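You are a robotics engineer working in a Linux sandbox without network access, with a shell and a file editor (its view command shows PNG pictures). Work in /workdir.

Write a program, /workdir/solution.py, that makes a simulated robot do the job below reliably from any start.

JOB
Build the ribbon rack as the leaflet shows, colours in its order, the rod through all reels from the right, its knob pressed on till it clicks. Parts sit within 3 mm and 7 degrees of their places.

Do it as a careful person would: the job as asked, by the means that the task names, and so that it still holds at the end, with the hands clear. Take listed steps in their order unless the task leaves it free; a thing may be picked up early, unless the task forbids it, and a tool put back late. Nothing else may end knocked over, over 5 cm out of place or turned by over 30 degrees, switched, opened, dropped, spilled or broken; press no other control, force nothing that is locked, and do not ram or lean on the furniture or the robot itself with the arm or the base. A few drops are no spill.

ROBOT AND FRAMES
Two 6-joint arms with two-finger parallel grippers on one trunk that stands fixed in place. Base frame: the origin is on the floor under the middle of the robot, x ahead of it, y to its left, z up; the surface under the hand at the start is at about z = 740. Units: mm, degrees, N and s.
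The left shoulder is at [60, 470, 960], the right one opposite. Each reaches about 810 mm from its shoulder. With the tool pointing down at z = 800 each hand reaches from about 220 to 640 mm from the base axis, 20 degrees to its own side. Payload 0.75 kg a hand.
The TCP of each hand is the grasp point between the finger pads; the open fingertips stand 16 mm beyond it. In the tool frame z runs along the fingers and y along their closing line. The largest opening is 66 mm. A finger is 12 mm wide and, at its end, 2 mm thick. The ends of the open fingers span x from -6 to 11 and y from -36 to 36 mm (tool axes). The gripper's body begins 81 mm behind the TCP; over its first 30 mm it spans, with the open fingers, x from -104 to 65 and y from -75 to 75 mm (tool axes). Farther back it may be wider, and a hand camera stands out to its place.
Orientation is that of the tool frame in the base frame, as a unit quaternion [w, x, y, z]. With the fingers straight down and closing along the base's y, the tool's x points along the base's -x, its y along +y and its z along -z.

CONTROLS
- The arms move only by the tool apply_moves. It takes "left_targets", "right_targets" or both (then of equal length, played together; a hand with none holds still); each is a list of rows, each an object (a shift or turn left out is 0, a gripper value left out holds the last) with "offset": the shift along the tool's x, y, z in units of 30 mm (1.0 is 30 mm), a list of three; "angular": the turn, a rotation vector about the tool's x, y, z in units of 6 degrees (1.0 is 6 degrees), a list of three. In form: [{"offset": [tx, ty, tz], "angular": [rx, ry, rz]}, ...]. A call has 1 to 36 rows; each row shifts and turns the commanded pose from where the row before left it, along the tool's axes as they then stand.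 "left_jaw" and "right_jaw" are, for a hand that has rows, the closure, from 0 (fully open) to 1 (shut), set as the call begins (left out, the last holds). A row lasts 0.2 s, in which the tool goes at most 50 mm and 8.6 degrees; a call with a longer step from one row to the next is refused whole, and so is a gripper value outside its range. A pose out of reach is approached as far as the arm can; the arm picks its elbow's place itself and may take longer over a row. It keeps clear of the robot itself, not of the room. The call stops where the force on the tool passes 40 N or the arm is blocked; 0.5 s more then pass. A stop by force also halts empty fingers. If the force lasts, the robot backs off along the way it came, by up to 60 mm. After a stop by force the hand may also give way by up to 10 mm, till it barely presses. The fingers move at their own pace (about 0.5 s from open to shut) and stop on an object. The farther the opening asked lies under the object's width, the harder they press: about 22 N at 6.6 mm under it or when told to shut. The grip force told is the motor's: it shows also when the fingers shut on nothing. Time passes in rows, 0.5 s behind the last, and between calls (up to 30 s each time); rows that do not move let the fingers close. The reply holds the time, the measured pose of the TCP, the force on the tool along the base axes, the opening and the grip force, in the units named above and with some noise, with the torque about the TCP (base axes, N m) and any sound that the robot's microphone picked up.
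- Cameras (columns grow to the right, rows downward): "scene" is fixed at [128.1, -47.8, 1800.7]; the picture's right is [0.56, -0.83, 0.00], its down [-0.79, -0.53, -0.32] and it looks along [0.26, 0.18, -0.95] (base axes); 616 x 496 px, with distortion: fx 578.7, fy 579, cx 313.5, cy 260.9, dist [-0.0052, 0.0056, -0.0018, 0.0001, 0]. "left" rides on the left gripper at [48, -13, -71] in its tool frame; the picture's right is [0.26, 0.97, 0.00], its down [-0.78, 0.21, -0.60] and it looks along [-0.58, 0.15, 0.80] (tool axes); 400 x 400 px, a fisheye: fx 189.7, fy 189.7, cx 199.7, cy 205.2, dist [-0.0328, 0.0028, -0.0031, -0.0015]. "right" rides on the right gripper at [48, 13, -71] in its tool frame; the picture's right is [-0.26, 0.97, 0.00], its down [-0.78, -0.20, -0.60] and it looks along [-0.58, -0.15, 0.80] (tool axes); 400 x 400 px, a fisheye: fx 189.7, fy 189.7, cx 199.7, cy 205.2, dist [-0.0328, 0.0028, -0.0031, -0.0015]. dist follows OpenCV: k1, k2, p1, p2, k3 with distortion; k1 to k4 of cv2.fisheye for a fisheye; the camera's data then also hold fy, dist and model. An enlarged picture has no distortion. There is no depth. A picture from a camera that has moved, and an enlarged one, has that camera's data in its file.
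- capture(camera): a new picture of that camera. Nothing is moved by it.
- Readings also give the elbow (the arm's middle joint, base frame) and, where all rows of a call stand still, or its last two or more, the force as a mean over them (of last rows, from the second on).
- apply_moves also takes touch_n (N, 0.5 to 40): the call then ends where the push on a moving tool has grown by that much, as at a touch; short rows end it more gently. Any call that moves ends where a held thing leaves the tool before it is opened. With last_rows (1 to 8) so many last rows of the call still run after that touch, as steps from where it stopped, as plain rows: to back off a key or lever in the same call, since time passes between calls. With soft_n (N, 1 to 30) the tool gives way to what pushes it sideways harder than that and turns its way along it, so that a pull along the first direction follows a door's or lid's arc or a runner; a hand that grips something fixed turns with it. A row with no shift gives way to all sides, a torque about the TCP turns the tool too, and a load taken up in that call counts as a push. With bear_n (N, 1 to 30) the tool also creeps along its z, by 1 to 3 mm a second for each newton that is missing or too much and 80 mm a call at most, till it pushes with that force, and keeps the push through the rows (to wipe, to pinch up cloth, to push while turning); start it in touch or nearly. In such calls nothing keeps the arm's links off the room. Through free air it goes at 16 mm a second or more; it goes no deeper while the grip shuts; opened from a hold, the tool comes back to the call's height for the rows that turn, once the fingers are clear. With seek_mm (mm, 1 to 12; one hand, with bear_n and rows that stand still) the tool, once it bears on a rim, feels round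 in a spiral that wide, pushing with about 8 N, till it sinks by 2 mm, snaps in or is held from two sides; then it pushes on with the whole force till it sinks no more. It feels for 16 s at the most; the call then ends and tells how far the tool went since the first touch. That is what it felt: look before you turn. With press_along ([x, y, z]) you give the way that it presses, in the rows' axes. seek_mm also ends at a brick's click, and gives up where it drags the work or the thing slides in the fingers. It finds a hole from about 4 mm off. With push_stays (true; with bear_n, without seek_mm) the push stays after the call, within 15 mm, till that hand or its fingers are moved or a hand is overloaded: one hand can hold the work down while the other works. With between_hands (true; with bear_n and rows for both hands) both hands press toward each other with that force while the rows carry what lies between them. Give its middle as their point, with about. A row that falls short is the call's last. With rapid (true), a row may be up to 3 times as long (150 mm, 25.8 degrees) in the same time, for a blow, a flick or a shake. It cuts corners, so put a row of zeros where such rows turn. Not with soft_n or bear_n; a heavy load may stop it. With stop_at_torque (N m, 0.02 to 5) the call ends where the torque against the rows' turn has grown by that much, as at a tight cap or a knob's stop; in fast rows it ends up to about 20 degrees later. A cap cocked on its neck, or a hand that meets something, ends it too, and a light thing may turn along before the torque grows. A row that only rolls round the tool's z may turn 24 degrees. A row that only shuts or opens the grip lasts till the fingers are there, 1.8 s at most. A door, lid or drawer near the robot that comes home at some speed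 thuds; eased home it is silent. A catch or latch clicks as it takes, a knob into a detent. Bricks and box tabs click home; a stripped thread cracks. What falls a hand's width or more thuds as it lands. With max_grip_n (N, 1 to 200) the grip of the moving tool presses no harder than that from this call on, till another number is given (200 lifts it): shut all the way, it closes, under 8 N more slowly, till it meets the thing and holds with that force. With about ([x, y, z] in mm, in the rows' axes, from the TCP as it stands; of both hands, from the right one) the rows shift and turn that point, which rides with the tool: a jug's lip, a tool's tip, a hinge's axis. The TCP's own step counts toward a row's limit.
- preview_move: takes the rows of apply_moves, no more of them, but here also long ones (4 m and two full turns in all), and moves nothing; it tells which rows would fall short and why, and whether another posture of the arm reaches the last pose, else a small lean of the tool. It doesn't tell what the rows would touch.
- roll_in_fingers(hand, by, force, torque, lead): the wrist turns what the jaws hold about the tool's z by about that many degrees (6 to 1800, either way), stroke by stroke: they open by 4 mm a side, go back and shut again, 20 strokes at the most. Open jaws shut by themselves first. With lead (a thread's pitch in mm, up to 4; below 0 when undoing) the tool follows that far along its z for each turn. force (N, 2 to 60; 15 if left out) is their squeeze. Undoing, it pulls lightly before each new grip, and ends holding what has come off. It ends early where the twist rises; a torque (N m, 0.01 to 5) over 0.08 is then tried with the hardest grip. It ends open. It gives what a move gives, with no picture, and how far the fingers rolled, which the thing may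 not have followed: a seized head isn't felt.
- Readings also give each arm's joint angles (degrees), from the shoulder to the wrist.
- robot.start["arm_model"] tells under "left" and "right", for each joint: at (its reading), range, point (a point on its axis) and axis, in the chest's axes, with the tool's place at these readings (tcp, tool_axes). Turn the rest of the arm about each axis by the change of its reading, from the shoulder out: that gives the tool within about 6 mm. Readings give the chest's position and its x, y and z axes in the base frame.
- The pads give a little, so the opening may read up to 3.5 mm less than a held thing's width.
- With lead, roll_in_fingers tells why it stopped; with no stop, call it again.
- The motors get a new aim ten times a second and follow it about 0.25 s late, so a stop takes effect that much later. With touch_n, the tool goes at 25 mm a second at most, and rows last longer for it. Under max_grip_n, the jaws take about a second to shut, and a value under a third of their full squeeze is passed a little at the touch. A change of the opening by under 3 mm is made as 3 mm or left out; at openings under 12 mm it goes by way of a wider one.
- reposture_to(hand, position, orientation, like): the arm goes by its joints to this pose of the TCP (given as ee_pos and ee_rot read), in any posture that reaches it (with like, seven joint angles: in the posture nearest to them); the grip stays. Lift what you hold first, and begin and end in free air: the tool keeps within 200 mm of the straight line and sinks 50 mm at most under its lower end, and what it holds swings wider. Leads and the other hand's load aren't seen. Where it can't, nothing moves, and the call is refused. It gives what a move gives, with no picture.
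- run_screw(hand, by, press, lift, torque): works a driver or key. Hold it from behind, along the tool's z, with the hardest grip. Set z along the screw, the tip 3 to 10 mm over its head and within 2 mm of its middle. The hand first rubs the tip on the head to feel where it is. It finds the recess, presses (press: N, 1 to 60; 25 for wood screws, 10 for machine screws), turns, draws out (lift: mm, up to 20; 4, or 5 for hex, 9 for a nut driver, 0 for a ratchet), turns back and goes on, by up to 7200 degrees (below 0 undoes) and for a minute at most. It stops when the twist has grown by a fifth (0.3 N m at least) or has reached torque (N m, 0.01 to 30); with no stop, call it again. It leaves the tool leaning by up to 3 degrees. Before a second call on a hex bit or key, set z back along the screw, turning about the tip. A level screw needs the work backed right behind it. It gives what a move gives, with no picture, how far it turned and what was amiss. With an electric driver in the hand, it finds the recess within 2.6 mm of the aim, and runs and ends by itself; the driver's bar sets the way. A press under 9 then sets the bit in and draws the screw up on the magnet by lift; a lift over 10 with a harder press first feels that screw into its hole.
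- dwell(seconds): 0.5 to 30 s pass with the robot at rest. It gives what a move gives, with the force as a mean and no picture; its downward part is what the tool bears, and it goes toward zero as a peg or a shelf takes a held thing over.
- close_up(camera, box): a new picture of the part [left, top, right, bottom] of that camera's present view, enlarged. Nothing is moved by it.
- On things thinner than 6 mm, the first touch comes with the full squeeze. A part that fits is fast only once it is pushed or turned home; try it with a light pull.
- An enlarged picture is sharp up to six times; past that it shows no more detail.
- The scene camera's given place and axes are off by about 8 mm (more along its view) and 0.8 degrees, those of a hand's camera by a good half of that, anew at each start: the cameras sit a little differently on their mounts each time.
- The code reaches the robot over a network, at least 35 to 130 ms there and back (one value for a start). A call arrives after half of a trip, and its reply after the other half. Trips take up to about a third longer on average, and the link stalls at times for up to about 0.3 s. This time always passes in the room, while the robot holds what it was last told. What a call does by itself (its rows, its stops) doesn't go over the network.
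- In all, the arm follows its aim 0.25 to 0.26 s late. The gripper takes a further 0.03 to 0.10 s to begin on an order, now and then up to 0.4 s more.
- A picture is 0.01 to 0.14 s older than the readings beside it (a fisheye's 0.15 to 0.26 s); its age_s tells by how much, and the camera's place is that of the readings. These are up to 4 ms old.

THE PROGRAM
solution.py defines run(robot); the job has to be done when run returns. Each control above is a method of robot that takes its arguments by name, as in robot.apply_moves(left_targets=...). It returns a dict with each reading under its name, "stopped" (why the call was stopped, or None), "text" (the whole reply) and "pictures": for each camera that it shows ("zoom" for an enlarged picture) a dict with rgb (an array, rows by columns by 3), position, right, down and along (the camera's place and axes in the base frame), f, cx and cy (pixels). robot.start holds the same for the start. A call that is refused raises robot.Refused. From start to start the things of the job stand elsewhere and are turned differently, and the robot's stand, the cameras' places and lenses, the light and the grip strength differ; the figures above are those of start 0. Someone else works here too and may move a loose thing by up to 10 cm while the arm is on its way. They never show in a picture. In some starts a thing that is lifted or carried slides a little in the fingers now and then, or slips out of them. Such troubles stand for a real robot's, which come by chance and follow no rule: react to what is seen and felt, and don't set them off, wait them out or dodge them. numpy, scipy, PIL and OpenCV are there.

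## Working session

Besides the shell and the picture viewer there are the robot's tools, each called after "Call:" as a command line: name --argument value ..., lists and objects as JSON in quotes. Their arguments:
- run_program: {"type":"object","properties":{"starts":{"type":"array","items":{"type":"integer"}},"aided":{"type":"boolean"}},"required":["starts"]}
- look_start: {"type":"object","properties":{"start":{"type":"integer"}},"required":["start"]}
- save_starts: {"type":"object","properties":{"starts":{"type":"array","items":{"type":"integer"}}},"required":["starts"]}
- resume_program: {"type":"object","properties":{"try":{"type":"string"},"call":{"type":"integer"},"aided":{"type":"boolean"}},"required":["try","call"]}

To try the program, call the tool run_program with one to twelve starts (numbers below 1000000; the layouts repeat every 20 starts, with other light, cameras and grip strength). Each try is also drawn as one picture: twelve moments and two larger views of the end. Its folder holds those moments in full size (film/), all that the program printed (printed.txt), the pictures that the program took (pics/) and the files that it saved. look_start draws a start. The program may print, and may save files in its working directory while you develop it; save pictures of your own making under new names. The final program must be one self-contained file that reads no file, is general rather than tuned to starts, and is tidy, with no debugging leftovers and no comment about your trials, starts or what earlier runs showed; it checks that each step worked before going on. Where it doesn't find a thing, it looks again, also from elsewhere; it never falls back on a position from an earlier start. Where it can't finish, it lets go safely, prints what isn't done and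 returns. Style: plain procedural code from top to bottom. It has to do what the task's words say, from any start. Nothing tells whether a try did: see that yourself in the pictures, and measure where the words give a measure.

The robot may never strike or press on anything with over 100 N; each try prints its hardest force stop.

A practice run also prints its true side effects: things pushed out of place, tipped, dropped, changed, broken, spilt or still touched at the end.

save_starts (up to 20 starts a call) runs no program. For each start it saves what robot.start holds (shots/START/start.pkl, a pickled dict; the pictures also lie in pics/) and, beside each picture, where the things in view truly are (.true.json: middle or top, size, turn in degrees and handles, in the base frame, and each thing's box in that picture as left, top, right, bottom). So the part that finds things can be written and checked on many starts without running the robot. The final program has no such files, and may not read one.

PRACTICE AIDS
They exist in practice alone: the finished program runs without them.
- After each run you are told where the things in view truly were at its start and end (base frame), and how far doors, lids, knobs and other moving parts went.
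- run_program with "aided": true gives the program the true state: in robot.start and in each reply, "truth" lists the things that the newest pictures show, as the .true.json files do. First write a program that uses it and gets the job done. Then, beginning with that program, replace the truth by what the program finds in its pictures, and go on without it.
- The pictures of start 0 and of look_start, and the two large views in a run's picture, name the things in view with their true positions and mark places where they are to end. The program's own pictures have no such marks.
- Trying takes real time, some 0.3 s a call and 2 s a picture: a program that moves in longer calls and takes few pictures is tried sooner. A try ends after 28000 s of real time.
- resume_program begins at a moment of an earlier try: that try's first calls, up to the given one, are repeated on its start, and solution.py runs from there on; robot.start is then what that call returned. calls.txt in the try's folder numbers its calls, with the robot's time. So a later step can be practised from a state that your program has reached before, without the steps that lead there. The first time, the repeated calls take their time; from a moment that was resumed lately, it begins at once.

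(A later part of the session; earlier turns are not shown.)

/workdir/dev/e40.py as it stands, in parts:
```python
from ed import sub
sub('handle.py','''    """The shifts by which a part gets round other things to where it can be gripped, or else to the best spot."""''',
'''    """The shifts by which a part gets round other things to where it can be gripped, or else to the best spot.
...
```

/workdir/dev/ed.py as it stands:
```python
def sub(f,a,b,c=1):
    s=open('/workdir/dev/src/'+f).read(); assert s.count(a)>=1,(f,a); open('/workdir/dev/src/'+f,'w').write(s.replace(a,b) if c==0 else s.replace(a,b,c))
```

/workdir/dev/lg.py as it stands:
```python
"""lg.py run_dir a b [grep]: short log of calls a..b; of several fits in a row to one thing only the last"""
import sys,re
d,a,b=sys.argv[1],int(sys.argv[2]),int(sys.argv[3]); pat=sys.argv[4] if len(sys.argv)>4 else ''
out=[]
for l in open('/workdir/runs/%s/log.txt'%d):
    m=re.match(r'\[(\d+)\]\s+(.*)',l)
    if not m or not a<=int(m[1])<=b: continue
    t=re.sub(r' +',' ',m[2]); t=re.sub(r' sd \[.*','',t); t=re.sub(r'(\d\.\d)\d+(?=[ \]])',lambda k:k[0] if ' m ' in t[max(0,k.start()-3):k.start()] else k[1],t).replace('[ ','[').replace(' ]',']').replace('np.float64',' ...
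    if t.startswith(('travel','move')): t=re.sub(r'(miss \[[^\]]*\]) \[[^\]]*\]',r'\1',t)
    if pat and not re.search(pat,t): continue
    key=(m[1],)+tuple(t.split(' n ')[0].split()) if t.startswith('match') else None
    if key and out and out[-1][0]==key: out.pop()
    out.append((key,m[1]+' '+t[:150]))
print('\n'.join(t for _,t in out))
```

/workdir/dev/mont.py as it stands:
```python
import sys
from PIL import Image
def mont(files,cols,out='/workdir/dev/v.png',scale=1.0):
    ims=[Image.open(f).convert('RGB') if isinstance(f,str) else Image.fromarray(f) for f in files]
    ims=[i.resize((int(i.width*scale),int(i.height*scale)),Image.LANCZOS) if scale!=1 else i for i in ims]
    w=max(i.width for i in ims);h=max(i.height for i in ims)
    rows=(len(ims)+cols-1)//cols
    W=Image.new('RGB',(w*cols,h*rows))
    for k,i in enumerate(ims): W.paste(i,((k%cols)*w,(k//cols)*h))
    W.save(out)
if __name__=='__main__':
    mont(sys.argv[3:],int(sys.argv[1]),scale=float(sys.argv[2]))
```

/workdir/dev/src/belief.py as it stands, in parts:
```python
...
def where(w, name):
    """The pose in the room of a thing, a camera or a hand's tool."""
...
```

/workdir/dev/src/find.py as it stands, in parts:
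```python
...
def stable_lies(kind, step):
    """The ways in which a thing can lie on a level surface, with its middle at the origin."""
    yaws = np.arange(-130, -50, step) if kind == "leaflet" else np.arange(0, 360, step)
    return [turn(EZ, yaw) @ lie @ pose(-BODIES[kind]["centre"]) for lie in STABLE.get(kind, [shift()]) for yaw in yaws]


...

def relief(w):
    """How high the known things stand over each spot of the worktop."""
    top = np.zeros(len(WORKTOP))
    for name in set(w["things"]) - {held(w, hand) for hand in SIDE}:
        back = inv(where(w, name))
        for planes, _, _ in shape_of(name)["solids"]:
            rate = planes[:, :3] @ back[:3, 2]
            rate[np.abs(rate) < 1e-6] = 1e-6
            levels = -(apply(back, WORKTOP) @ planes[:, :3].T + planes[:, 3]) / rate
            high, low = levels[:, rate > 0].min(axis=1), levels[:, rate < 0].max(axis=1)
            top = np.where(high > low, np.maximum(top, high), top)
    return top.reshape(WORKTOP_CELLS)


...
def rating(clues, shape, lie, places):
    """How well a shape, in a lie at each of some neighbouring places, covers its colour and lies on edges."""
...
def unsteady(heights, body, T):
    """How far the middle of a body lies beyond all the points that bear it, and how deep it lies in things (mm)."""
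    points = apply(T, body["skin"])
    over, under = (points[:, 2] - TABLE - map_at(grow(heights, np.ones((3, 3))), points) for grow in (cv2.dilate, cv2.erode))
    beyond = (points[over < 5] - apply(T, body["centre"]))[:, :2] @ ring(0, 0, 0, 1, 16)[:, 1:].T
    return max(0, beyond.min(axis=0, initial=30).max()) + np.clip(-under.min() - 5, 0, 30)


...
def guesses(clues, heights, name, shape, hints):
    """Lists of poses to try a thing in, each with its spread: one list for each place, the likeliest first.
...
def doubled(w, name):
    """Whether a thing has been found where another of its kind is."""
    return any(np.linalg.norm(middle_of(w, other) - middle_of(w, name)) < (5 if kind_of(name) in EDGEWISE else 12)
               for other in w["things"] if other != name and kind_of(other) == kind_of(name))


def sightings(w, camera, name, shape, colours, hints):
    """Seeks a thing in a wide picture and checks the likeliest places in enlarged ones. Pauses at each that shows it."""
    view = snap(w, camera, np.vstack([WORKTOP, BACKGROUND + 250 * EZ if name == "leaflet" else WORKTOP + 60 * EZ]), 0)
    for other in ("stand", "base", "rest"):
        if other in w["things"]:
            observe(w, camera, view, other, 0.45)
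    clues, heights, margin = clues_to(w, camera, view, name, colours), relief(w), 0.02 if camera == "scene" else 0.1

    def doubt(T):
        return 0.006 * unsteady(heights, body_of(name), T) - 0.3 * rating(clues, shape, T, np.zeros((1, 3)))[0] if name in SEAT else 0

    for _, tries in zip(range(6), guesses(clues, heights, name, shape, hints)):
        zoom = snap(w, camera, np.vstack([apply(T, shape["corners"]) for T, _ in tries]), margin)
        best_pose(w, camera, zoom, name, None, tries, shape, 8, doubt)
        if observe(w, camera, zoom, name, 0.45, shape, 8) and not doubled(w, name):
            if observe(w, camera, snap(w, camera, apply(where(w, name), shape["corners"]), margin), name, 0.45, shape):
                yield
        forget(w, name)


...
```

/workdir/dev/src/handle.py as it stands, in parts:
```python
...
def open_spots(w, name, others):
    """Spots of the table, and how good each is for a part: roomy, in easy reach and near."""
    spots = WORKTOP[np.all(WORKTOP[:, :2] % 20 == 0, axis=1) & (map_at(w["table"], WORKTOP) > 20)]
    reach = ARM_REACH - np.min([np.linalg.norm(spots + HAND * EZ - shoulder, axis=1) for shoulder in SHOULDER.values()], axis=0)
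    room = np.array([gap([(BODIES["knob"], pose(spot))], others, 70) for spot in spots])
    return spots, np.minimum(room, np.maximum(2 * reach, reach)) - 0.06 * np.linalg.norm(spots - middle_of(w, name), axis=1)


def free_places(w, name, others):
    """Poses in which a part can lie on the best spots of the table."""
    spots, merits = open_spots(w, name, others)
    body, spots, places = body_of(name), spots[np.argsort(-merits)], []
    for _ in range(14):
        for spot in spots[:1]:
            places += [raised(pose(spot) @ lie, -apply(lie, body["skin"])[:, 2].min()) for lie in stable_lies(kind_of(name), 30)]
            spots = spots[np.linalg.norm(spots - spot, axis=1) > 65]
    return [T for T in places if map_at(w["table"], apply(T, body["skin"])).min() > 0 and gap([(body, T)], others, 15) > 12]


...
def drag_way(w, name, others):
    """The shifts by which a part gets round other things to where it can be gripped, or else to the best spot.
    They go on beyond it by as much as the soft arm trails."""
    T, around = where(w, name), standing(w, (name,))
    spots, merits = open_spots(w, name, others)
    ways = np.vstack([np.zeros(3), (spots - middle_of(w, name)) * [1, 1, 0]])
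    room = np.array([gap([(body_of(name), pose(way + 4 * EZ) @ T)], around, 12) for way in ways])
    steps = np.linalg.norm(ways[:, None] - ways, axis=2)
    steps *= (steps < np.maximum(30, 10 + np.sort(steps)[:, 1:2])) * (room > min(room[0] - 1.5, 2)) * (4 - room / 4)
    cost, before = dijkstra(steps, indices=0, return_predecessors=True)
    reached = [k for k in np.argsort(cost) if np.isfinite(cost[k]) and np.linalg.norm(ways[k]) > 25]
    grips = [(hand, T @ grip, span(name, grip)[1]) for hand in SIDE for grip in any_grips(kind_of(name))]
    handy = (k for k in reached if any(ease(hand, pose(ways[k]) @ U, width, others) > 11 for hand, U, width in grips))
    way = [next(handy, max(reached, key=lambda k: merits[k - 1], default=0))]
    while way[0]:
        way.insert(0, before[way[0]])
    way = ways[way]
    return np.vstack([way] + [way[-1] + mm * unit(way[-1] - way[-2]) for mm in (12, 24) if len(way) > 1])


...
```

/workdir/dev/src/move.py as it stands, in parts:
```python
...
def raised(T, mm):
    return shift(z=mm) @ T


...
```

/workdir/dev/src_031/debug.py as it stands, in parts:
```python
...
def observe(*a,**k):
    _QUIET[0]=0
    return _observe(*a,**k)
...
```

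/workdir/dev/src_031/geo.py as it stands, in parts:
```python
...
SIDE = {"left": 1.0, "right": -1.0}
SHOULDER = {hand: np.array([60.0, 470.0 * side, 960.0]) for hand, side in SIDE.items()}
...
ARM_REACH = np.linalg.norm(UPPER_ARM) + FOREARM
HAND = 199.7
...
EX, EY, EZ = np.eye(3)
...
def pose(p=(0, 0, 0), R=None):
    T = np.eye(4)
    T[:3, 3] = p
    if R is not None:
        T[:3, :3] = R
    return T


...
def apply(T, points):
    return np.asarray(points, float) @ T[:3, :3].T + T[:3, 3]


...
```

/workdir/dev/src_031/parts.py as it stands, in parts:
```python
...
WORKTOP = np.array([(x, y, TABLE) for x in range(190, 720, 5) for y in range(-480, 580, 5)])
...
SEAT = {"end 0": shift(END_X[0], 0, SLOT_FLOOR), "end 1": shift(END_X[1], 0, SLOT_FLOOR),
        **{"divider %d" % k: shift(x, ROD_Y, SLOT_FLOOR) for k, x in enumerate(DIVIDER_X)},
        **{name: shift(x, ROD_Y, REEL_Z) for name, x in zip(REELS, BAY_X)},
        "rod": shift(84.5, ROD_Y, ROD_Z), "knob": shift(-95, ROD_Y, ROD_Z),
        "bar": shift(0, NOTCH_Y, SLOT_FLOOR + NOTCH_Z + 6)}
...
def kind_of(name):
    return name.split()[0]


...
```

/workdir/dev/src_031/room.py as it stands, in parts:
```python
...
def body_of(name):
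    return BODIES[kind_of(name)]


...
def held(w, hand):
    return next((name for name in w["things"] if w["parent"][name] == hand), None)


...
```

View /workdir/dev/v.png

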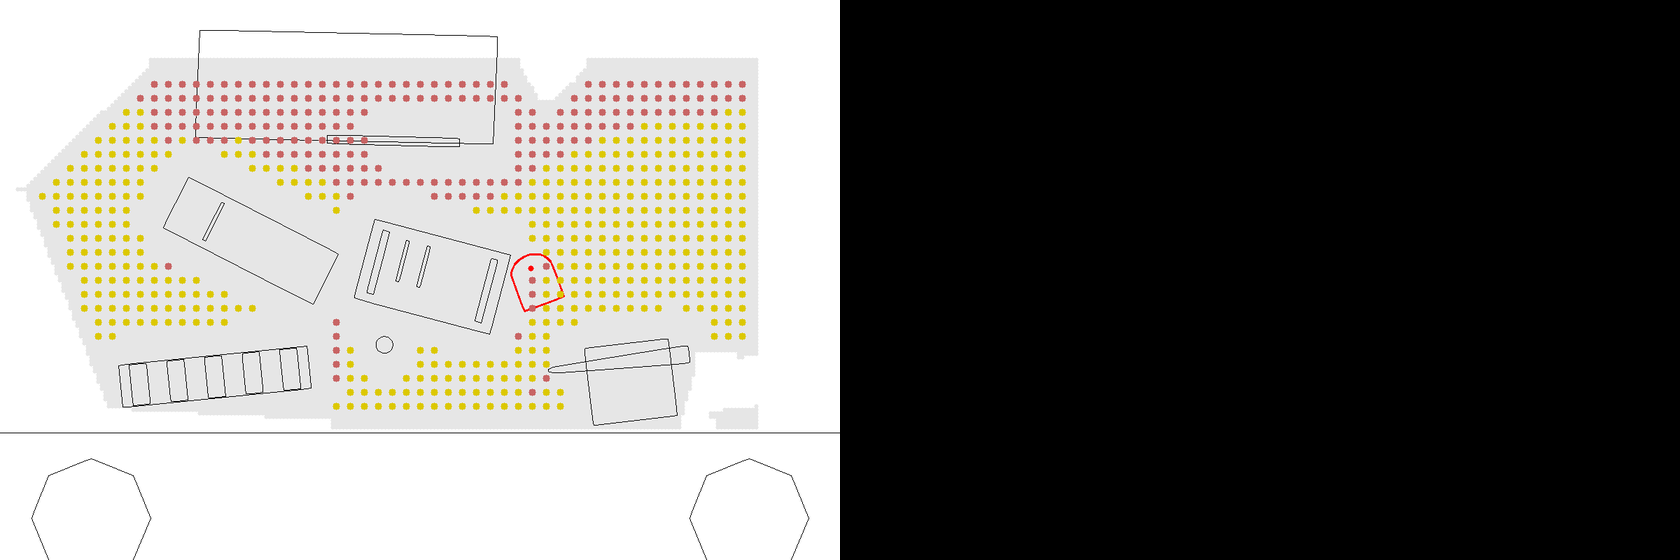

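```bash
cd /workdir/dev; python3 lg.py 031_start139 16 30 | cut -c1-200; ls ../runs/031_start139/ov_002*; grep -h "FOUND bar" ../runs/0[23]*/log.txt | awk '{print}' | grep -v "^\[[0-9][0-9][0-9]" | sed 's/\[ */[/g' | awk '{z=$6; print}' | cut -c1-70 | sort -k4 | awk 'NR%1==0' | head -0; for f in ../runs/0[23]*/log.txt; do a=$(grep -m1 "FOUND bar" $f | sed 's/.*bar \[ *//; s/\].*//'); b=$(grep -m1 "FOUND rest" $f| sed 's/.*rest \[ *//; s/\].*//'); echo $f $a $b; done | awk 'NF==7{d=sqrt(($2-$5)^2+($3-$6)^2); if(d>45||d<25) print $0,d}'
```

```text
16 match scene cradle n 1669 m 0.67 odd 14.1 chg [32.8 4.6 -0.0 -0.0 0. 10.6]
17 match scene cradle n 1670 m 0.69 odd 0.2 chg [0.0 -0.0 -0.0 -0. 0.0 0.0]
17 FOUND cradle [256. 287.2 740.] yaw 94.8 up [-0. -0. 1.]
17 FIND rest
18 match scene stand n 524 m 0.57 odd 1.5 chg [-0.1 0.1 0.1 -0.0 -0.0 0.0]
18 match scene base n 973 m 0.61 odd 2.9 chg [0.0 0.1 0.2 -0.0 0.0 0.0]
18 likely 46 22472 [(0.22, [240.0, -305.0, 740.0], -82), (0.21, [240.0, -315.0, 740.0], -82), (0.21, [240.0, -285.0, 740.0], -90)] 17.2s
19 match scene rest n 310 m 0.63 odd 5.6 chg [20.0 -7.4 0.3 -0.0 0.0 -10.4]
20 match scene rest n 316 m 0.61 odd 0.5 chg [-0.1 0.0 0.0 -0.0 0.0 0.0]
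20 FOUND rest [240.7 -305.7 740.1] yaw -84.2 up [-0. -0. 1.]
20 FIND bar
21 match scene stand n 525 m 0.57 odd 1.1 chg [-0.1 0.0 0.1 -0.0 -0.0 0.]
21 match scene base n 973 m 0.62 odd 2.2 chg [0.0 0.1 0.2 -0. 0.0 0.0]
21 match scene rest n 238 m 0.50 odd 1.9 chg [0.1 0.2 0.0 0.0 0.0 0.0]
21 likely 53 22472 [(0.1, [595.0, -35.0, 780.0], 89), (0.1, [595.0, -30.0, 780.0], 89), (0.09, [440.0, 240.0, 764.0], -135)] 15.0s
22 match scene bar n 279 m 0.48 odd 1.6 chg [57.5 26.9 0. -0.0 -0. -1.8]
23 match scene bar n 312 m 0.48 odd 3.8 chg [2.3 0.0 0.0 -0.1 0.1 -0.1]
23 FOUND bar [569.3 25.5 780.2] yaw 86.9 up [-0. -0. 1.]
23 FIND knob
24 match scene stand n 526 m 0.56 odd 1.0 chg [-0.1 0.0 0.0 -0.0 -0.0 0.]
24 match scene base n 973 m 0.61 odd 1.9 chg [0.0 0.1 0.1 -0.0 0.0 0.]
24 match scene rest n 238 m 0.48 odd 2.0 chg [0.1 0.2 0.0 0.0 0. -0.0]
24 likely 57 22472 [(0.85, [300.0, 45.0, 750.0], 138), (0.85, [300.0, 45.0, 750.0], -124), (0.84, [300.0, 45.0, 750.0], 158)] 13.2s
25 match scene knob n 121 m 0.70 odd 1.0 chg [-0.0 0.7 1.5 0. -0.0 -0.0]
26 match scene knob n 121 m 0.72 odd 0.9 chg [-0.0 -0.0 0.0 0.5 -0.0 -0.0]
26 FOUND knob [298.6 45.2 749.5] yaw 105.5 up [-1. -0. 0.]
27 match scene stand n 527 m 0.57 odd 1.8 chg [0.0 -0.0 -0.2 0.0 0.0 0.0]
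27 match scene end 0 n 270 m 0.71 odd 0.9 chg [0.3 0.0 0.0 0.0 -0.0 -0.0]
27 match scene end 1 n 263 m 0.67 odd 1.3 chg [0.3 -0.1 0.0 -0.0 -0.2 -0.1]
28 match scene cradle n 281 m 0.65 odd 0.8 chg [-0.2 -0.0 -0.0 -0.0 -0.0 -0.0]
29 match scene rest n 237 m 0.57 odd 1.2 chg [-0.1 -0.1 -0.0 -0. 0.0 0.0]
29 match scene rod n 75 m 0.79 odd 0.4 chg [-0.2 -0.0 -0.0 0. -0.0 0.0]
30 STEP laying the base
30 SITE (([380., -10.]), (-105.00000000000001)) now [438.5 -68.9] -103.26186423118824
../runs/031_start139/ov_0020_s.jpg
../runs/031_start139/ov_0021_s.jpg
../runs/031_start139/ov_0022_s.jpg
../runs/031_start139/ov_0023_s.jpg
../runs/031_start139/ov_0024_s.jpg
../runs/031_start139/ov_0025_s.jpg
../runs/031_start139/ov_0026_s.jpg
../runs/031_start139/ov_0027_s.jpg
../runs/031_start139/ov_0028_s.jpg
../runs/031_start139/ov_0029_s.jpg
../runs/028_start42/log.txt 447.3 -214.4 745.8 268.7 -282.1 739.9 191.001
../runs/028_start43/log.txt 444. -245.1 745.8 298.3 -247.3 739.9 145.717
../runs/028_start46/log.txt 268.7 -196.6 745.8 277.2 -357.4 739.9 161.025
../runs/028_start47/log.txt 429.2 -327.8 745.7 301.5 -291.4 740.1 132.786
../runs/028_start48/log.txt 429.7 -209.8 745.8 355.7 -387.9 739.8 192.862
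../runs/028_start50/log.txt 494.5 -216.2 745.7 340.2 -284.3 739.9 168.66
../runs/028_start52/log.txt 529. -198.7 745.9 330.9 -323.7 740. 234.24
../runs/028_start55/log.txt 442.4 -241.3 745.8 312.1 -288.2 740. 138.484
../runs/028_start57/log.txt 410.3 -174.1 745.8 466.6 -212.9 739.9 68.3749
../runs/028_start71/log.txt 311.7 -144.6 745.8 244.2 -408.3 739.9 272.202
../runs/029_start42/log.txt 447.1 -213.7 745.8 268.7 -281.8 739.9 190.956
../runs/029_start52/log.txt 528.5 -202.3 745.8 329.1 -325.4 740. 234.337
../runs/029_start55/log.txt 441.7 -242.2 745.8 312.2 -287.9 740. 137.327
../runs/029_start57/log.txt 406.7 -172.7 749.9 465.8 -211.2 740. 70.5341
../runs/029_start60/log.txt 459. -115.7 745.8 355.7 -280.7 739.9 194.669
../runs/029_start61/log.txt 333.9 -268.6 761.3 341.4 -331.9 739.9 63.7428
../runs/029_start64/log.txt 485.3 -314.4 745.7 359.3 -287.1 739.9 128.924
../runs/029_start71/log.txt 311.3 -145.5 745.8 241.7 -408.5 739.9 272.054
../runs/029_start73/log.txt 325.1 -90.7 745.8 333.1 -237.2 739.9 146.718
../runs/029_start76/log.txt 407.4 -399.8 745.7 296.7 -238.8 740. 195.385
../runs/030_start100/log.txt 459.8 -133.9 745.7 360. -299.1 739.9 193.005
../runs/030_start101/log.txt 328.8 -259.9 761.5 338. -316.6 740. 57.4415
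../runs/030_start102/log.txt 435.2 -221.4 745.8 256.5 -287.8 739.9 190.637
../runs/030_start103/log.txt 447.7 -246.1 745.8 302.4 -248.4 739.9 145.318
../runs/030_start104/log.txt 486.9 -327.3 745.8 358.9 -301.2 739.9 130.634
../runs/030_start106/log.txt 282.5 -206.8 745.8 290.9 -367.3 739.9 160.72
../runs/030_start107/log.txt 421.9 -332.9 745.8 298.9 -294.4 739.9 128.885
../runs/030_start108/log.txt 435.5 -196.6 745.8 359.6 -375.8 739.9 194.611
../runs/030_start110/log.txt 489.2 -227.1 745.8 333. -291.9 740. 169.108
../runs/030_start111/log.txt 305.6 -151. 745.7 239.7 -413.9 739.9 271.034
../runs/031_start132/log.txt 537.8 -182.6 745.8 343.8 -313.5 740.1 234.032
../runs/031_start133/log.txt 322.9 -79.7 745.9 330.9 -226. 740. 146.519
../runs/031_start135/log.txt 446.8 -231.1 745.8 315.7 -278.6 740. 139.44
../runs/031_start136/log.txt 403. -399.9 745.8 294.6 -239.3 739.8 193.76
../runs/031_start137/log.txt 404.6 -158.6 749.7 461.9 -205.9 739.9 74.3006
../runs/031_start139/log.txt 569.3 25.5 780.2 240.7 -305.7 740.1 466.553
../runs/031_start140/log.txt 455.5 -128.6 745.8 352. -294.2 740. 195.283
../runs/031_start142/log.txt 438.8 -211.3 745.9 261.9 -283.8 739.9 191.18
../runs/031_start143/log.txt 447.3 -249.5 745.8 302.3 -254.2 739.9 145.076
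```

```bash
cd /workdir/dev; R=../runs/031_start139; python3 mont.py 3 0.8 $R/ov_0020_s.jpg $R/ov_0021_s.jpg $R/ov_0023_s.jpg; for f in ../runs/0[23]*/log.txt; do n=$(echo $f | sed 's/.*runs.//; s/.log.txt//'); s=$(grep -m1 -B12 "FOUND bar" $f | grep -E "likely|match [a-z]+ bar" | tail -3 | sed -E 's/.*likely [0-9]+ [0-9]+ \[\(([0-9.]+),.*/r\1/; s/.*match ([a-z]+) bar n +([0-9]+) m ([0-9.]+).*/\1 \2 \3/' | tr '\n' ' '); [ -n "$s" ] && echo $n $s; done | awk '$1>"028"' | column -c 200
```

```text
bash: column: command not found
```

View /workdir/dev/v.png

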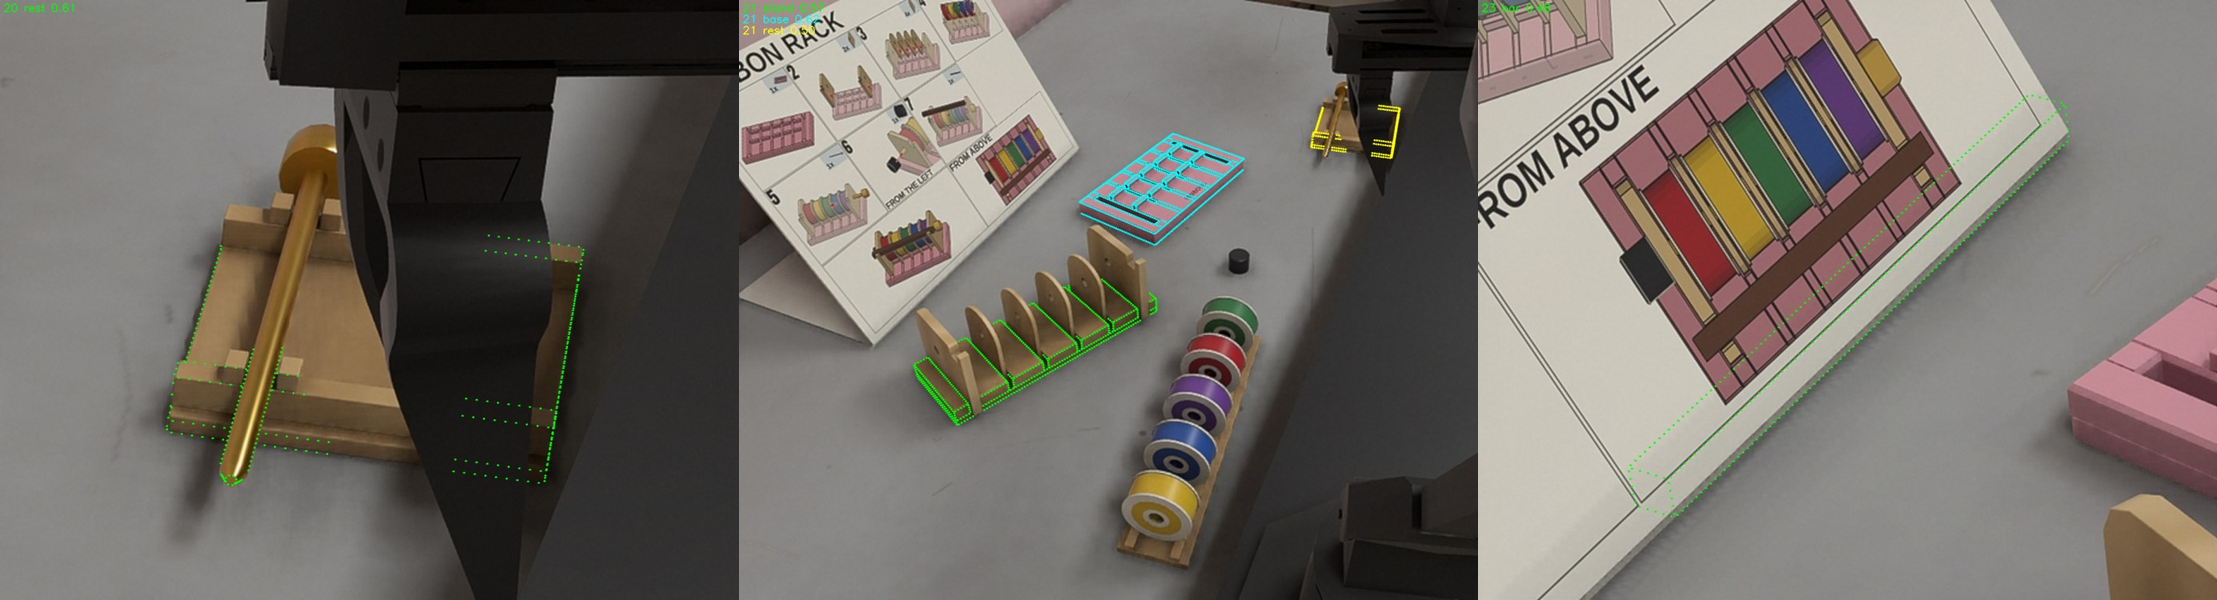

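```bash
cd /workdir/dev; cat > e41.py <<'E'
from ed import sub
sub('handle.py','''    """Spots of the table, and how good each is for a part: roomy, in easy reach and near."""''',
'''    """Spots of the table, and how good each is for a part: roomy, near, and in easy reach of either hand,
    of both, of the left and of the right."""''')
sub('handle.py','''    reach = ARM_REACH - np.min([np.linalg.norm(spots + HAND * EZ - shoulder, axis=1) for shoulder in SHOULDER.values()], axis=0)
''','''    left, right = (ARM_REACH - np.linalg.norm(spots + HAND * EZ - SHOULDER[hand], axis=1) for hand in SIDE)
    reach = np.array([np.maximum(left, right), np.minimum(left, right), left, right])
''')
sub('handle.py','''    body, spots, places = body_of(name), spots[np.argsort(-merits)], []
    for _ in range(14):
        for spot in spots[:1]:
            places += [raised(pose(spot) @ lie, -apply(lie, body["skin"])[:, 2].min()) for lie in stable_lies(kind_of(name), 30)]
            spots = spots[np.linalg.norm(spots - spot, axis=1) > 65]
''','''    body, free, chosen = body_of(name), np.ones(len(spots), bool), []
    for merit in np.tile(merits, (5, 1)):
        chosen.append(np.argmax(np.where(free, merit, -np.inf)))
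        free &= np.linalg.norm(spots - spots[chosen[-1]], axis=1) > 55
    places = [raised(pose(spots[k]) @ lie, -apply(lie, body["skin"])[:, 2].min())
              for k in sorted(chosen, key=lambda k: -merits[0, k]) for lie in stable_lies(kind_of(name), 30)]
''')
sub('handle.py','merits[k - 1]','merits[0, k - 1]')
sub('find.py','''def relief(w):
    """How high the known things stand over each spot of the worktop."""
    top = np.zeros(len(WORKTOP))
    for name in set(w["things"]) - {held(w, hand) for hand in SIDE}:''','''def relief(w, but=None):
    """How high the known things stand over each spot of the worktop."""
    top = np.zeros(len(WORKTOP))
    for name in set(w["things"]) - {held(w, hand) for hand in SIDE} - {but}:''')
sub('find.py','''    def doubt(T):
        return 0.006 * unsteady(heights, body_of(name), T) - 0.3 * rating(clues, shape, T, np.zeros((1, 3)))[0] if name in SEAT else 0

    for _, tries in zip(range(6), guesses(clues, heights, name, shape, hints)):''','''    def rated(T):
        return rating(clues, shape, T, np.zeros((1, 3)))[0]

    def doubt(T):
        return 0.006 * unsteady(heights, body_of(name), T) - 0.3 * rated(T) if name in SEAT else 0

    for _, tries in zip(range(6), guesses(clues, relief(w, "leaflet"), name, shape, hints)):''')
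sub('find.py','''        if observe(w, camera, zoom, name, 0.45, shape, 8) and not doubled(w, name):''',
'''        if observe(w, camera, zoom, name, 0.45, shape, 8) and not doubled(w, name) and (hints or rated(where(w, name)) > 0.07):''')
E
python3 e41.py; grep -n "SIDE = " src/*.py; ./b.sh debug; python3 lint.py; python3 smoke.py; python3 t_drag3.py 031_start139/w_325:divider_2 031_start134/w_207:divider_1 031_start139/w_213:divider_2 031_start138/w_209:divider_1; sed -n 22,62p src/debug.py
```

```text
src/geo.py:10:SIDE = {"left": 1.0, "right": -1.0}
shadows run in load_world
unused globals ['_stepwrap', '_truth', 'load_world', 'seat_plate', 'seat_reel', 'z']
smoke ok
031_start139/w_325
  plan None 1s
   [ 400.24 -164.66  742.2 ] right [-0. -0. -1.] [-39.37 -29.84  -0.  ] 2s
  plan ('right', array([ 363.45, -220.  ,  742.  ]), array([-1.,  0.,  0.])) 2s
031_start134/w_207
  plan None 1s
   [559.34  17.27 740.01] right [ 0.37  0.64 -0.67] [ -76.31 -194.24    0.  ] 5s
  plan ('right', array([ 280., -180.,  740.]), array([0., 0., 1.])) 1s
031_start139/w_213
  plan None 0s
   [555.28 -52.57 742.35] right [ 0.17  0.3  -0.94] [-59.28  -7.43   0.  ] 1s
  plan ('right', array([ 538.27, -231.65,  742.  ]), array([-1.,  0.,  0.])) 1s
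031_start138/w_209
  plan ('left', array([461.73, 168.35, 742.  ]), array([-1.,  0.,  0.])) 1s
            return r
        return f
def _draw(w,camera,view,name,fit,shape=None):
    key=id(view)
    if key not in _SHOT:
        _SHOT.clear()
        _SHOT[key]=(view,'ov_%04d_%s.jpg'%(_N[0],camera[0]),cv2.resize(view['rgb'],None,fx=1.5,fy=1.5,interpolation=cv2.INTER_CUBIC),[])
    _,fn,im,names=_SHOT[key]
    shape=shape or (finger_shape(opening(w,name)) if name in SIDE else shape_of(name))
    col=[(0,255,0),(0,255,255),(255,255,0),(255,0,255)][len(names)%4]; names.append(name)
    pts=visible_edges(view,shape,fit['pose'],screens(w,camera,name))[0]
    for u in project(view,apply(fit['pose'],pts)) if len(pts) else []:
        cv2.circle(im,(int(((u[0]+.5)*1.5-.5)*16),int(((u[1]+.5)*1.5-.5)*16)),11,col,-1,cv2.LINE_AA,4)
    cv2.putText(im,'%d %s %.2f'%(_N[0],name,fit['match']),(4,14*len(names)),0,.45,col,1,cv2.LINE_AA)
    _Image.fromarray(im).save(fn,quality=88)
_match=match
def match(w,camera,view,name,*a,**k):
    t=_time.time()
    fit=_match(w,camera,view,name,*a,**k)
    if fit is None: dbg('  match',camera,name,None)
    else:
        dbg('  match',camera,name,'n',fit['count'],'m %.2f odd %.1f'%(fit['match'],fit['odd']),'chg',fit['change']*[1,1,1,57.3,57.3,57.3],'sd',np.sqrt(np.diag(np.linalg.inv(np.linalg.inv(fit['spread'])+fit['info'])))*[1,1,1,57.3,57.3,57.3],'%.1fs'%(_time.time()-t))
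        if not _QUIET[0]:
            _draw(w,camera,view,name,fit,*a[:1])
    return fit
_best_pose=best_pose; _observe=observe
def best_pose(*a,**k):
    _QUIET[0]=1
    try: return _best_pose(*a,**k)
    finally: _QUIET[0]=0
def observe(*a,**k):
    _QUIET[0]=0
    return _observe(*a,**k)
_likely=likely_poses
def likely_poses(*a):
    t=_time.time(); r=_likely(*a); dbg('  likely',len(a[4]),len(a[5]),[(round(float(s),2),T[:3,3].round().tolist(),round(yaw_of(T))) for s,T in sorted(r,key=lambda o:-o[0])[:3]],'%.1fs'%(_time.time()-t)); return r
_find=find
def find(w,name,*a,**k):
    dbg('FIND',name); r=_find(w,name,*a,**k); T=where(w,name); dbg('FOUND',name,T[:3,3].round(1),'yaw %.1f'%yaw_of(T),'up',T[2,:3]); return r
_settle=settle
def settle(w,hand,goal,frame,limits,point=PINCH,*a,**k):
```

```bash
cd /workdir/dev; python3 lg.py 031_start138 224 262 | cut -c1-190 | grep -v "likely\|scene"; python3 lg.py 031_start138 274 331 'GRASP|settle|jaw|move|PRINT|match left div' | cut -c1-190
```

```text
224 match left divider 1 n 158 m 0.81 odd 0.5 chg [0. -1.3 -0.4 0.1 -0.1 -0.1]
224 SHIFT divider 1 left to [480. 200. 740.] up [0. 0. 1.] tool z [-0. -0.7 -0.6] 2.7s
224 GRASP left divider 1 ease 14.3 z [-0.3 -0.5 -0.7] y [0.8 -0.5 0.]
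225 travel left at [487.8 208.8 802.9] miss [-1.0 0.1 0.0] room 61 w 65.9 4.9s
226 match left divider 1 n 153 m 0.74 odd 0.6 chg [0.1 -0.7 -0.5 0.0 0.0 0.1]
227 move left at [488.2 210. 758.8] miss [-1.1 -1.4 -0.8] F [-6.5, 2.8, 6.6] w 65.9
228 match left divider 1 n 151 m 0.74 odd 1.1 chg [-0.0 -0.4 -0.2 -0.0 -0.1 0.1]
236 settle left False 8 from [-0.3 -0.4 1.2] [-0.0 0.0 -0.1] to [-1.1 -0.9 1.7] [0.3 0.3 0.3]
237 jaw left 0 58.9 32.9
238 move left at [487.7 207.7 788.7] miss [0.8 1.6 -0.1] F [4.2, -0.9, -2.9] w 58.9
240 travel left at [480.2 216. 817.3] miss [-1.0 0.6 -2.5] room 88 w 58.9 13.6s
241 match left divider 1 n 135 m 0.82 odd 2.2 chg [0.0 -0.8 0.3 -0.0 -0.0 -0.1]
242 move left at [479.8 215.9 797.9] miss [0.2 0.6 -1.4] F [-3.1, 0.2, 1.2] w 58.9
242 settle left True 0 from [0.2 0.6 -1.4] [0.3 0.0 -0.0] to [0.2 0.6 -1.4] [0.3 0.0 -0.0]
243 move left at [479.4 216.3 790.1] miss [0.5 0.2 -2.1] F [-2.6, 0.8, 1.5] w 58.9
244 jaw left 66 65.9 0.1
245 move left at [480.3 217. 834.2] miss [1.0 -0.4 1.2] F [2.2, -1.1, -1.9] w 65.9
246 match left divider 1 n 153 m 0.21 odd 3.8 chg [-13.9 0.9 -0.2 0.0 0.0 -0.1]
246 PRINT Trouble while setting in the divider 1: the divider 1 is not where it was
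246 REGROUP False
248 move left at [481.7 216.3 883.1] miss [-0.8 0.8 1.1] F [1.1, -1.1, -2.1] w 65.9
249 FIND divider 1
250 travel left at [216.5 529.5 1059.6] miss [-1.3 0.5 0.3] room 76 w 65.9 3.6s
254 travel left at [512.2 189.8 873.9] miss [-1.7 0.7 -0.0] room 19 w 65.9 8.8s
255 match left stand None
255 match left cradle n 171 m 0.52 odd 0.9 chg [-0.1 -0.7 0.2 -0.1 -0.1 0.1]
255 match left base n 41 m 0.67 odd 5.4 chg [1.8 0.7 0.8 0.2 -0.0 -0.1]
255 match left divider 1 n 191 m 0.81 odd 1.7 chg [1. -0.4 -1.5 -0.1 -0.0 0.3]
256 travel left at [449.3 171.8 872.6] miss [0.9 -3.2 1.2] room 118 w 65.9 8.4s
257 match left stand n 231 m 0.60 odd 0.7 chg [0.0 -0.4 0.4 0.1 0.1 -0.0]
257 match left cradle None
257 match left base n 66 m 0.76 odd 12.3 chg [-1.1 -0.3 0.3 -0.1 -0.2 -0.1]
257 match left divider 1 n 168 m 0.72 odd 3.5 chg [-1.0 0.6 2.1 -0.2 0.3 -0.3]
257 FOUND divider 1 [480.7 215.5 741.8] yaw 108.5 up [-1. -0. -0.]
258 TRUE divider 1 (([-7.3, -9.1, -0.3]), [488.0, 188.0, 742.0], -87.0, 90)
258 STEP setting in the divider 1
258 SHIFT divider 1 left to [461.7 168.3 742.] up [-1. 0. 0.] tool z [0. 0. -1.] 1.8s
258 GRASP left divider 1 ease 13.0 z [-0. 0. -1.] y [1. 0. -0.]
259 travel left at [479.9 168.1 801.6] miss [1. 0.1 -0.4] room 70 w 65.9 6.8s
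260 match left divider 1 n 158 m 0.84 odd 1.0 chg [0.2 0.0 -0.9 0.1 -0.1 -0.0]
261 move left at [479.8 169.4 756.4] miss [0.9 -1.1 -0.2] F [0.6, 0.3, 3.9] w 65.9
262 match left divider 1 n 158 m 0.33 odd 0.3 chg [0.2 0.7 -1.4 0.7 -0.0 0.0]
262 PRINT Trouble while setting in the divider 1: the divider 1 is not where it was
262 REGROUP False
274 GRASP left divider 1 ease 12.1 z [-0. 0. -1.] y [1. 0.0 -0.]
276 match left divider 1 n 158 m 0.84 odd 1.1 chg [0.8 -0.5 -0.6 0.0 -0.0 -0.0]
277 move left at [476.7 169.9 756.7] miss [1.1 -0.0 -0.4] F [-2.0, 0.2, 4.5] w 65.9
278 match left divider 1 n 158 m 0.80 odd 2.3 chg [-0.7 0.3 0.1 0.1 -0.2 0.0]
282 settle left True 4 from [0.2 1.6 -0.2] [-0.1 -0.0 -0.1] to [-0.0 0.7 -0.2] [0.0 -0.2 0.3]
283 jaw left 0 59.2 32.9
284 move left at [480.8 170.5 786.3] miss [-1.6 1.6 -0.3] F [2.7, -1.0, -2.4] w 59.2
286 match left divider 1 n 144 m 0.82 odd 18.8 chg [-0.4 1.1 -2.9 -0.2 -0.0 0.1]
287 move left at [485.7 209.3 763.9] miss [-0.2 0.4 -0.8] F [-3.8, 0.9, 0.5] w 59.2
287 settle left True 0 from [-0.2 0.4 -0.8] [-0.1 0.1 -0.0] to [-0.2 0.4 -0.8] [-0.1 0.1 -0.0]
288 move left at [485.8 209.4 756.1] miss [-0.3 0.4 -1.5] F [-0.9, 1.0, 5.9] w 59.2
289 jaw left 66 65.8 0.0
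290 move left at [486.8 208.3 801.3] miss [-0.7 0.7 0.0] F [0.2, -0.5, -2.2] w 65.9
291 match left divider 1 n 158 m 0.82 odd 0.5 chg [0.0 -0.0 -1.6 -0.0 -0.1 -0.0]
291 GRASP left divider 1 ease 14.3 z [-0.3 -0.5 -0.7] y [0.8 -0.5 0.]
293 match left divider 1 n 153 m 0.74 odd 0.4 chg [0.1 -0.3 -0.4 0.0 0.0 0.1]
294 move left at [484. 209.1 760.7] miss [1.0 -0.6 -2.7] F [-2.1, 0.9, 2.0] w 65.9
295 match left divider 1 n 152 m 0.73 odd 0.6 chg [-0.3 -0.0 0.0 0.0 -0.1 0.0]
296 settle left True 1 from [2.4 1.3 1.7] [-0.2 0.1 0.0] to [0.0 -0.5 0.5] [-0.0 0.1 -0.0]
297 jaw left 0 58.9 33.8
298 move left at [487.3 208.1 788.1] miss [-0.0 -0.5 0.3] F [3.0, -1.7, -3.0] w 58.9
301 match left divider 1 n 135 m 0.82 odd 13.3 chg [0.2 -2.2 0.5 -0.1 -0.4 0.0]
302 move left at [479.7 216.8 796.4] miss [-0.0 -0.3 -1.1] F [-1.2, 0.8, 1.5] w 58.9
302 settle left True 0 from [-0.0 -0.3 -1.1] [0.2 -0.0 -0.2] to [-0.0 -0.3 -1.1] [0.2 -0.0 -0.2]
303 move left at [479.2 217. 787.6] miss [0.5 -0.5 -0.8] F [-3.0, 0.5, 1.3] w 58.9
304 jaw left 66 65.9 0.1
305 move left at [479.1 217. 830.9] miss [0.7 -0.3 1.1] F [1.7, -0.6, -2.9] w 65.9
306 match left divider 1 n 153 m 0.21 odd 1.2 chg [-7.5 -1.6 0.1 0.0 0.0 0.1]
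306 PRINT Trouble while setting in the divider 1: the divider 1 is not where it was
308 move left at [479.7 216.7 880.8] miss [-0.2 0.3 0.2] F [0.5, -0.4, -1.7] w 65.9
315 match left divider 1 n 191 m 0.82 odd 2.3 chg [1.3 -0.6 -1.5 -0.1 -0.1 0.3]
317 match left divider 1 n 168 m 0.74 odd 4.0 chg [-0.1 1.7 1.4 -0.1 0.4 -0.0]
318 GRASP left divider 1 ease 9.6 z [0. 0.0 -1.] y [1. 0. 0.]
320 match left divider 1 n 158 m 0.84 odd 1.8 chg [-0.4 -0.8 -0.8 0.1 -0.3 -0.2]
321 move left at [477.2 163.6 759.5] miss [1.6 -1.2 -3.3] F [-6.0, 3.8, 9.2] w 65.6
322 match left divider 1 n 150 m 0.75 odd 29.2 chg [-1.5 1.9 1.3 -0.0 -0.5 -1.0]
330 settle left False 8 from [-1.8 3.8 2.0] [0.7 -0.7 -0.0] to [0.7 -0.3 1.6] [0.1 0.0 -0.2]
331 jaw left 0 0.0 25.5
331 PRINT Trouble while setting in the divider 1: the divider 1 is not where it was
```

```bash
cd /workdir/dev; for d in ../runs/02[89]_start* ../runs/03[01]_start*; do python3 lg.py $(basename $d) 0 2000 'SHIFT|jaw|match (left|right) div|PRINT' | awk -v d=$(basename $d) '/SHIFT/{s=($3=="divider" && $0~/up \[0. 0. 1.\]/); k=0; next} /PRINT/{s=0} s&&/match/&&k==0{chg=$0} s&&/jaw.* 66 /{k=1;next} s&&k==1&&/match/{print d,$1,$9, "|", substr(chg,index(chg,"chg")); s=0}'; done
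```

```text
028_start43 742 0.72 | chg [0.4 0.7 1.5 0. -0.2 -0.1]
028_start46 453 0.23 | chg [0.5 -1.7 0.0 -0. -0.7 -0.2]
028_start46 497 0.69 | chg [-0.0 1.0 0.4 0.2 0.1 -0.2]
028_start48 177 0.68 | chg [0.4 0.1 1.1 -0.0 0.3 -0.0]
028_start49 342 0.67 | chg [-0.3 1.4 -1.4 -0.0 -0.3 0.4]
029_start61 180 0.20 | chg [2.1 -2.9 -1.1 -0.2 -3.0 -0.3]
029_start61 222 0.70 | chg [-0.2 -2.0 -0.4 -0.5 -0.1 0.1]
029_start79 157 0.21 | chg [-0.3 -0.2 -1.0 -0.6 -0.1 0.4]
029_start79 207 0.71 | chg [-0.9 0.7 -0.4 0.0 -0.0 -0.2]
031_start133 233 0.61 | chg [-0.2 -2.4 -1.0 -0.1 -0.4 0.1]
031_start134 335 0.22 | chg [0.0 -0.1 -0.9 -0.4 -0.8 -0.3]
031_start138 246 0.21 | chg [0.0 -0.8 0.3 -0.0 -0.0 -0.1]
031_start138 306 0.21 | chg [0.2 -2.2 0.5 -0.1 -0.4 0.0]
031_start138 378 0.77 | chg [0.2 -0.0 0.6 -0.0 -0.1 -0.0]
031_start140 205 0.64 | chg [-0.1 -1.0 0.0 -0.6 -0.3 0.3]
031_start140 295 0.20 | chg [-0.3 -1.4 0.5 -0.1 -0.5 0.0]
031_start140 388 0.20 | chg [-0.4 -0.0 0.5 0.5 -0.6 0.2]
031_start140 466 0.65 | chg [-0.1 -1.9 -0.2 -0.1 -0.6 0.2]
031_start140 529 0.65 | chg [0.0 0.8 -2.1 -0.1 -0.5 -0.0]
```

```bash
cd /workdir/dev; for a in "028_start46 440 470" "029_start61 168 196" "029_start79 145 172" "031_start134 322 350" "031_start140 282 310" "031_start140 376 402" "031_start140 452 467" "031_start133 220 234"; do set -- $a; echo == $1; python3 lg.py $1 $2 $3 'SHIFT|jaw|move|TRUE|FOUND' | cut -c1-130 | grep -A0 -E "SHIFT|FOUND|TRUE|move" | tail -9; done
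```

```text
== 028_start46
449 move left at [620.1 378.4 795.4] miss [-0.1 -1.9 -0.9] F [-5.6, -0.8, 1.4] w 58.7
450 move left at [621.5 377.7 787.1] miss [-1.5 -1.2 -1.1] F [-6.4, 0.2, 2.1] w 58.7
--
452 move left at [621.4 377.6 832.] miss [0.4 -0.0 0.4] F [4.7, 0.8, -2.1] w 66.0
455 move left at [621.2 377.5 881.5] miss [-0.1 0.0 0.7] F [0.6, 0.6, -1.6] w 66.0
464 FOUND divider 3 [619.9 359.7 741.8] yaw 160.7 up [-1. -0. -0.]
465 TRUE divider 3 (([-1.9, 1.2, -0.2]), [622.0, 322.0, 742.0], -89.0, 90)
465 SHIFT divider 3 left to [620. 323.4 742.] up [-1. 0. 0.] tool z [0. 0. -1.] 2.7s
468 move left at [619.8 313.6 755.6] miss [0.7 -1.3 0.4] F [-4.7, 2.1, 2.9] w 66.0
== 029_start61
176 move left at [585.4 370.9 798.] miss [0.9 1.1 -0.2] F [-1.8, 0.7, 0.9] w 58.8
177 move left at [587.1 370.1 790.4] miss [-0.7 1.9 -1.0] F [-1.8, 1.1, 1.4] w 58.8
--
179 move left at [587.6 369.5 833.7] miss [-0.2 0.8 1.6] F [-0.2, -0.4, -3.0] w 66.0
182 move left at [588.9 368.4 884.5] miss [-0.8 1.3 0.2] F [0.6, -0.8, -2.2] w 66.0
191 FOUND divider 0 [602.7 380.1 740.5] yaw 169.1 up [-1. 0. -0.]
192 TRUE divider 0 (([-5.5, 2.2, -1.6]), [640.0, 396.0, 742.0], 33.0, 90)
192 SHIFT divider 0 left to [620. 363.4 742.] up [-1. 0. 0.] tool z [0. -0. -1.] 2.7s
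195 move left at [637.5 400.4 756.7] miss [0.9 -0.2 -0.3] F [0.3, -0.1, 1.2] w 66.0
== 029_start79
149 SHIFT divider 1 left to [600. 400. 740.] up [0. 0. 1.] tool z [0.7 0. -0.6] 0.5s
153 move left at [582.9 400.7 796.6] miss [0.8 -0.5 -0.7] F [-2.2, 0.7, 1.0] w 58.8
154 move left at [582.8 401.4 788.7] miss [1. -1.3 -1.3] F [-1.2, -0.2, 2.2] w 58.8
--
156 move left at [582.5 400.4 832.9] miss [0.9 -0.9 1.] F [3.7, 0.4, -3.3] w 66.0
159 move left at [581.1 401.4 843.8] miss [1.2 -0.8 2.8] F [1.3, -0.1, -2.0] w 66.0
169 FOUND divider 1 [598.1 401.6 741.6] yaw -99.6 up [-1. -0.0 -0.]
170 TRUE divider 1 (([-3.4, -1.4, -0.5]), [638.0, 403.0, 742.0], -164.0, 90)
170 SHIFT divider 1 left to [620. 363.4 742.] up [-1. 0. 0.] tool z [0. 0. -1.] 5.0s
== 031_start134
327 SHIFT divider 1 right to [500. -160. 740.] up [0. 0. 1.] tool z [0.6 0.4 -0.6] 2.0s
331 move right at [485. -167. 795.5] miss [0.9 -1.1 0.0] F [-1.8, -1.1, 1.7] w 59.1
332 move right at [486.5 -167. 789.6] miss [-0.5 -1.2 -2.6] F [-2.7, -2.0, 4.6] w 59.1
--
334 move right at [485.9 -167. 831.] miss [1.1 -0.4 1.7] F [1.7, 2.0, -3.3] w 66.0
338 move right at [486. -167.8 835.] miss [-0.0 0.7 1.0] F [1.4, 1.2, -1.3] w 66.0
347 FOUND divider 1 [503.3 -155.4 742.6] yaw -18.7 up [-1. -0. 0.]
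348 TRUE divider 1 (([6.6, -1.4, 0.8]), [528.0, -135.0, 742.0], -123.0, 90)
349 SHIFT divider 1 right to [518.2 -128.3 742.] up [-1. 0. 0.] tool z [-0. -0. -1.] 2.0s
== 031_start140
291 move left at [565.5 390.5 796.9] miss [0.8 1.2 -0.9] F [-3.2, 1.1, 1.5] w 59.1
292 move left at [566.4 390.5 788.8] miss [-0.0 1.2 -1.3] F [-3.9, 0.8, 2.9] w 59.1
--
294 move left at [565. 390.7 830.5] miss [0.9 0.0 3.1] F [2.3, -0.8, -1.7] w 66.1
297 move left at [565.2 390.6 879.5] miss [-0. 0.2 1.3] F [1.9, -0.1, -2.1] w 66.1
306 FOUND divider 2 [583.3 399.6 742.1] yaw 171.2 up [-1. 0.0 -0.0]
307 TRUE divider 2 (([-1.3, -2.6, -0.2]), [616.0, 421.0, 742.0], -123.0, 90)
307 SHIFT divider 2 left to [620. 383.4 742.] up [-1. 0. 0.] tool z [0. 0. -1.] 3.0s
310 move left at [623.7 421.7 756.3] miss [0.2 2.1 0.0] F [0.6, -0.1, 6.2] w 66.1
== 031_start140
380 move left at [612.4 450.8 786.1] miss [2.6 1.3 2.3] F [2.9, -0.1, -2.2] w 58.8
383 move left at [604.2 432.5 793.6] miss [2.6 -0.4 3.7] F [-1.7, 1.0, 0.9] w 58.8
385 move left at [607.5 431.9 790.3] miss [-0.8 0.2 -1.5] F [-2.5, -0.1, 2.8] w 58.8
--
387 move left at [605. 432.1 832.4] miss [1.7 0.2 2.6] F [1.9, -0.3, -2.1] w 66.1
390 move left at [605.4 431.5 881.4] miss [-0.9 1.2 1.1] F [1.1, 0.8, -2.3] w 66.1
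399 FOUND divider 2 [625.3 440.9 742.8] yaw 169.2 up [-1. 0. -0.]
400 TRUE divider 2 (([-1. , -2.8, 0.6]), [658.0, 462.0, 742.0], -126.0, 90)
400 SHIFT none 0.6s
== 031_start140
452 move left at [619.8 461.3 801.7] miss [-0.8 -0.2 0.1] F [1.0, 0.9, -1.7] w 66.1
453 SHIFT divider 2 left to [620. 460. 740.] up [0. 0. 1.] tool z [0.6 0.3 -0.7] 0.7s
456 move left at [615.1 468.2 758.4] miss [-1.4 0.4 -0.9] F [-6.1, 0.2, 5.2] w 65.5
--
459 move left at [616.5 469.1 785.6] miss [-0.4 -0.4 2.7] F [3.9, 0.8, -2.6] w 58.8
462 move left at [606.5 450. 795.8] miss [0. 1.8 0.1] F [-2.0, -1.2, 1.7] w 59.1
463 move left at [607.5 450.2 789.] miss [-1.0 1.6 -1.5] F [-3.5, 0.8, 4.9] w 58.8
--
465 move left at [607.5 450.9 832.7] miss [0.1 -0.6 1.3] F [1.7, -0.4, -2.8] w 66.1
== 031_start133
222 move left at [560.8 433.4 758.2] miss [-0.0 0.0 -0.8] F [-3.1, -0.7, 1.4] w 66.1
--
226 move left at [564. 434.4 788.] miss [-1.1 -0.3 0.2] F [5.8, -0.1, -2.7] w 59.1
229 move left at [547.7 411.2 799.8] miss [-1.1 1.0 -1.5] F [-0.2, -0.2, 1.3] w 59.1
230 move left at [546.9 412. 790.8] miss [-0.4 0.1 -1.0] F [1.2, -1.0, 2.3] w 59.1
--
232 move left at [546. 411.8 834.9] miss [0.4 0.3 0.0] F [0.5, -0.5, -2.7] w 66.1
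```

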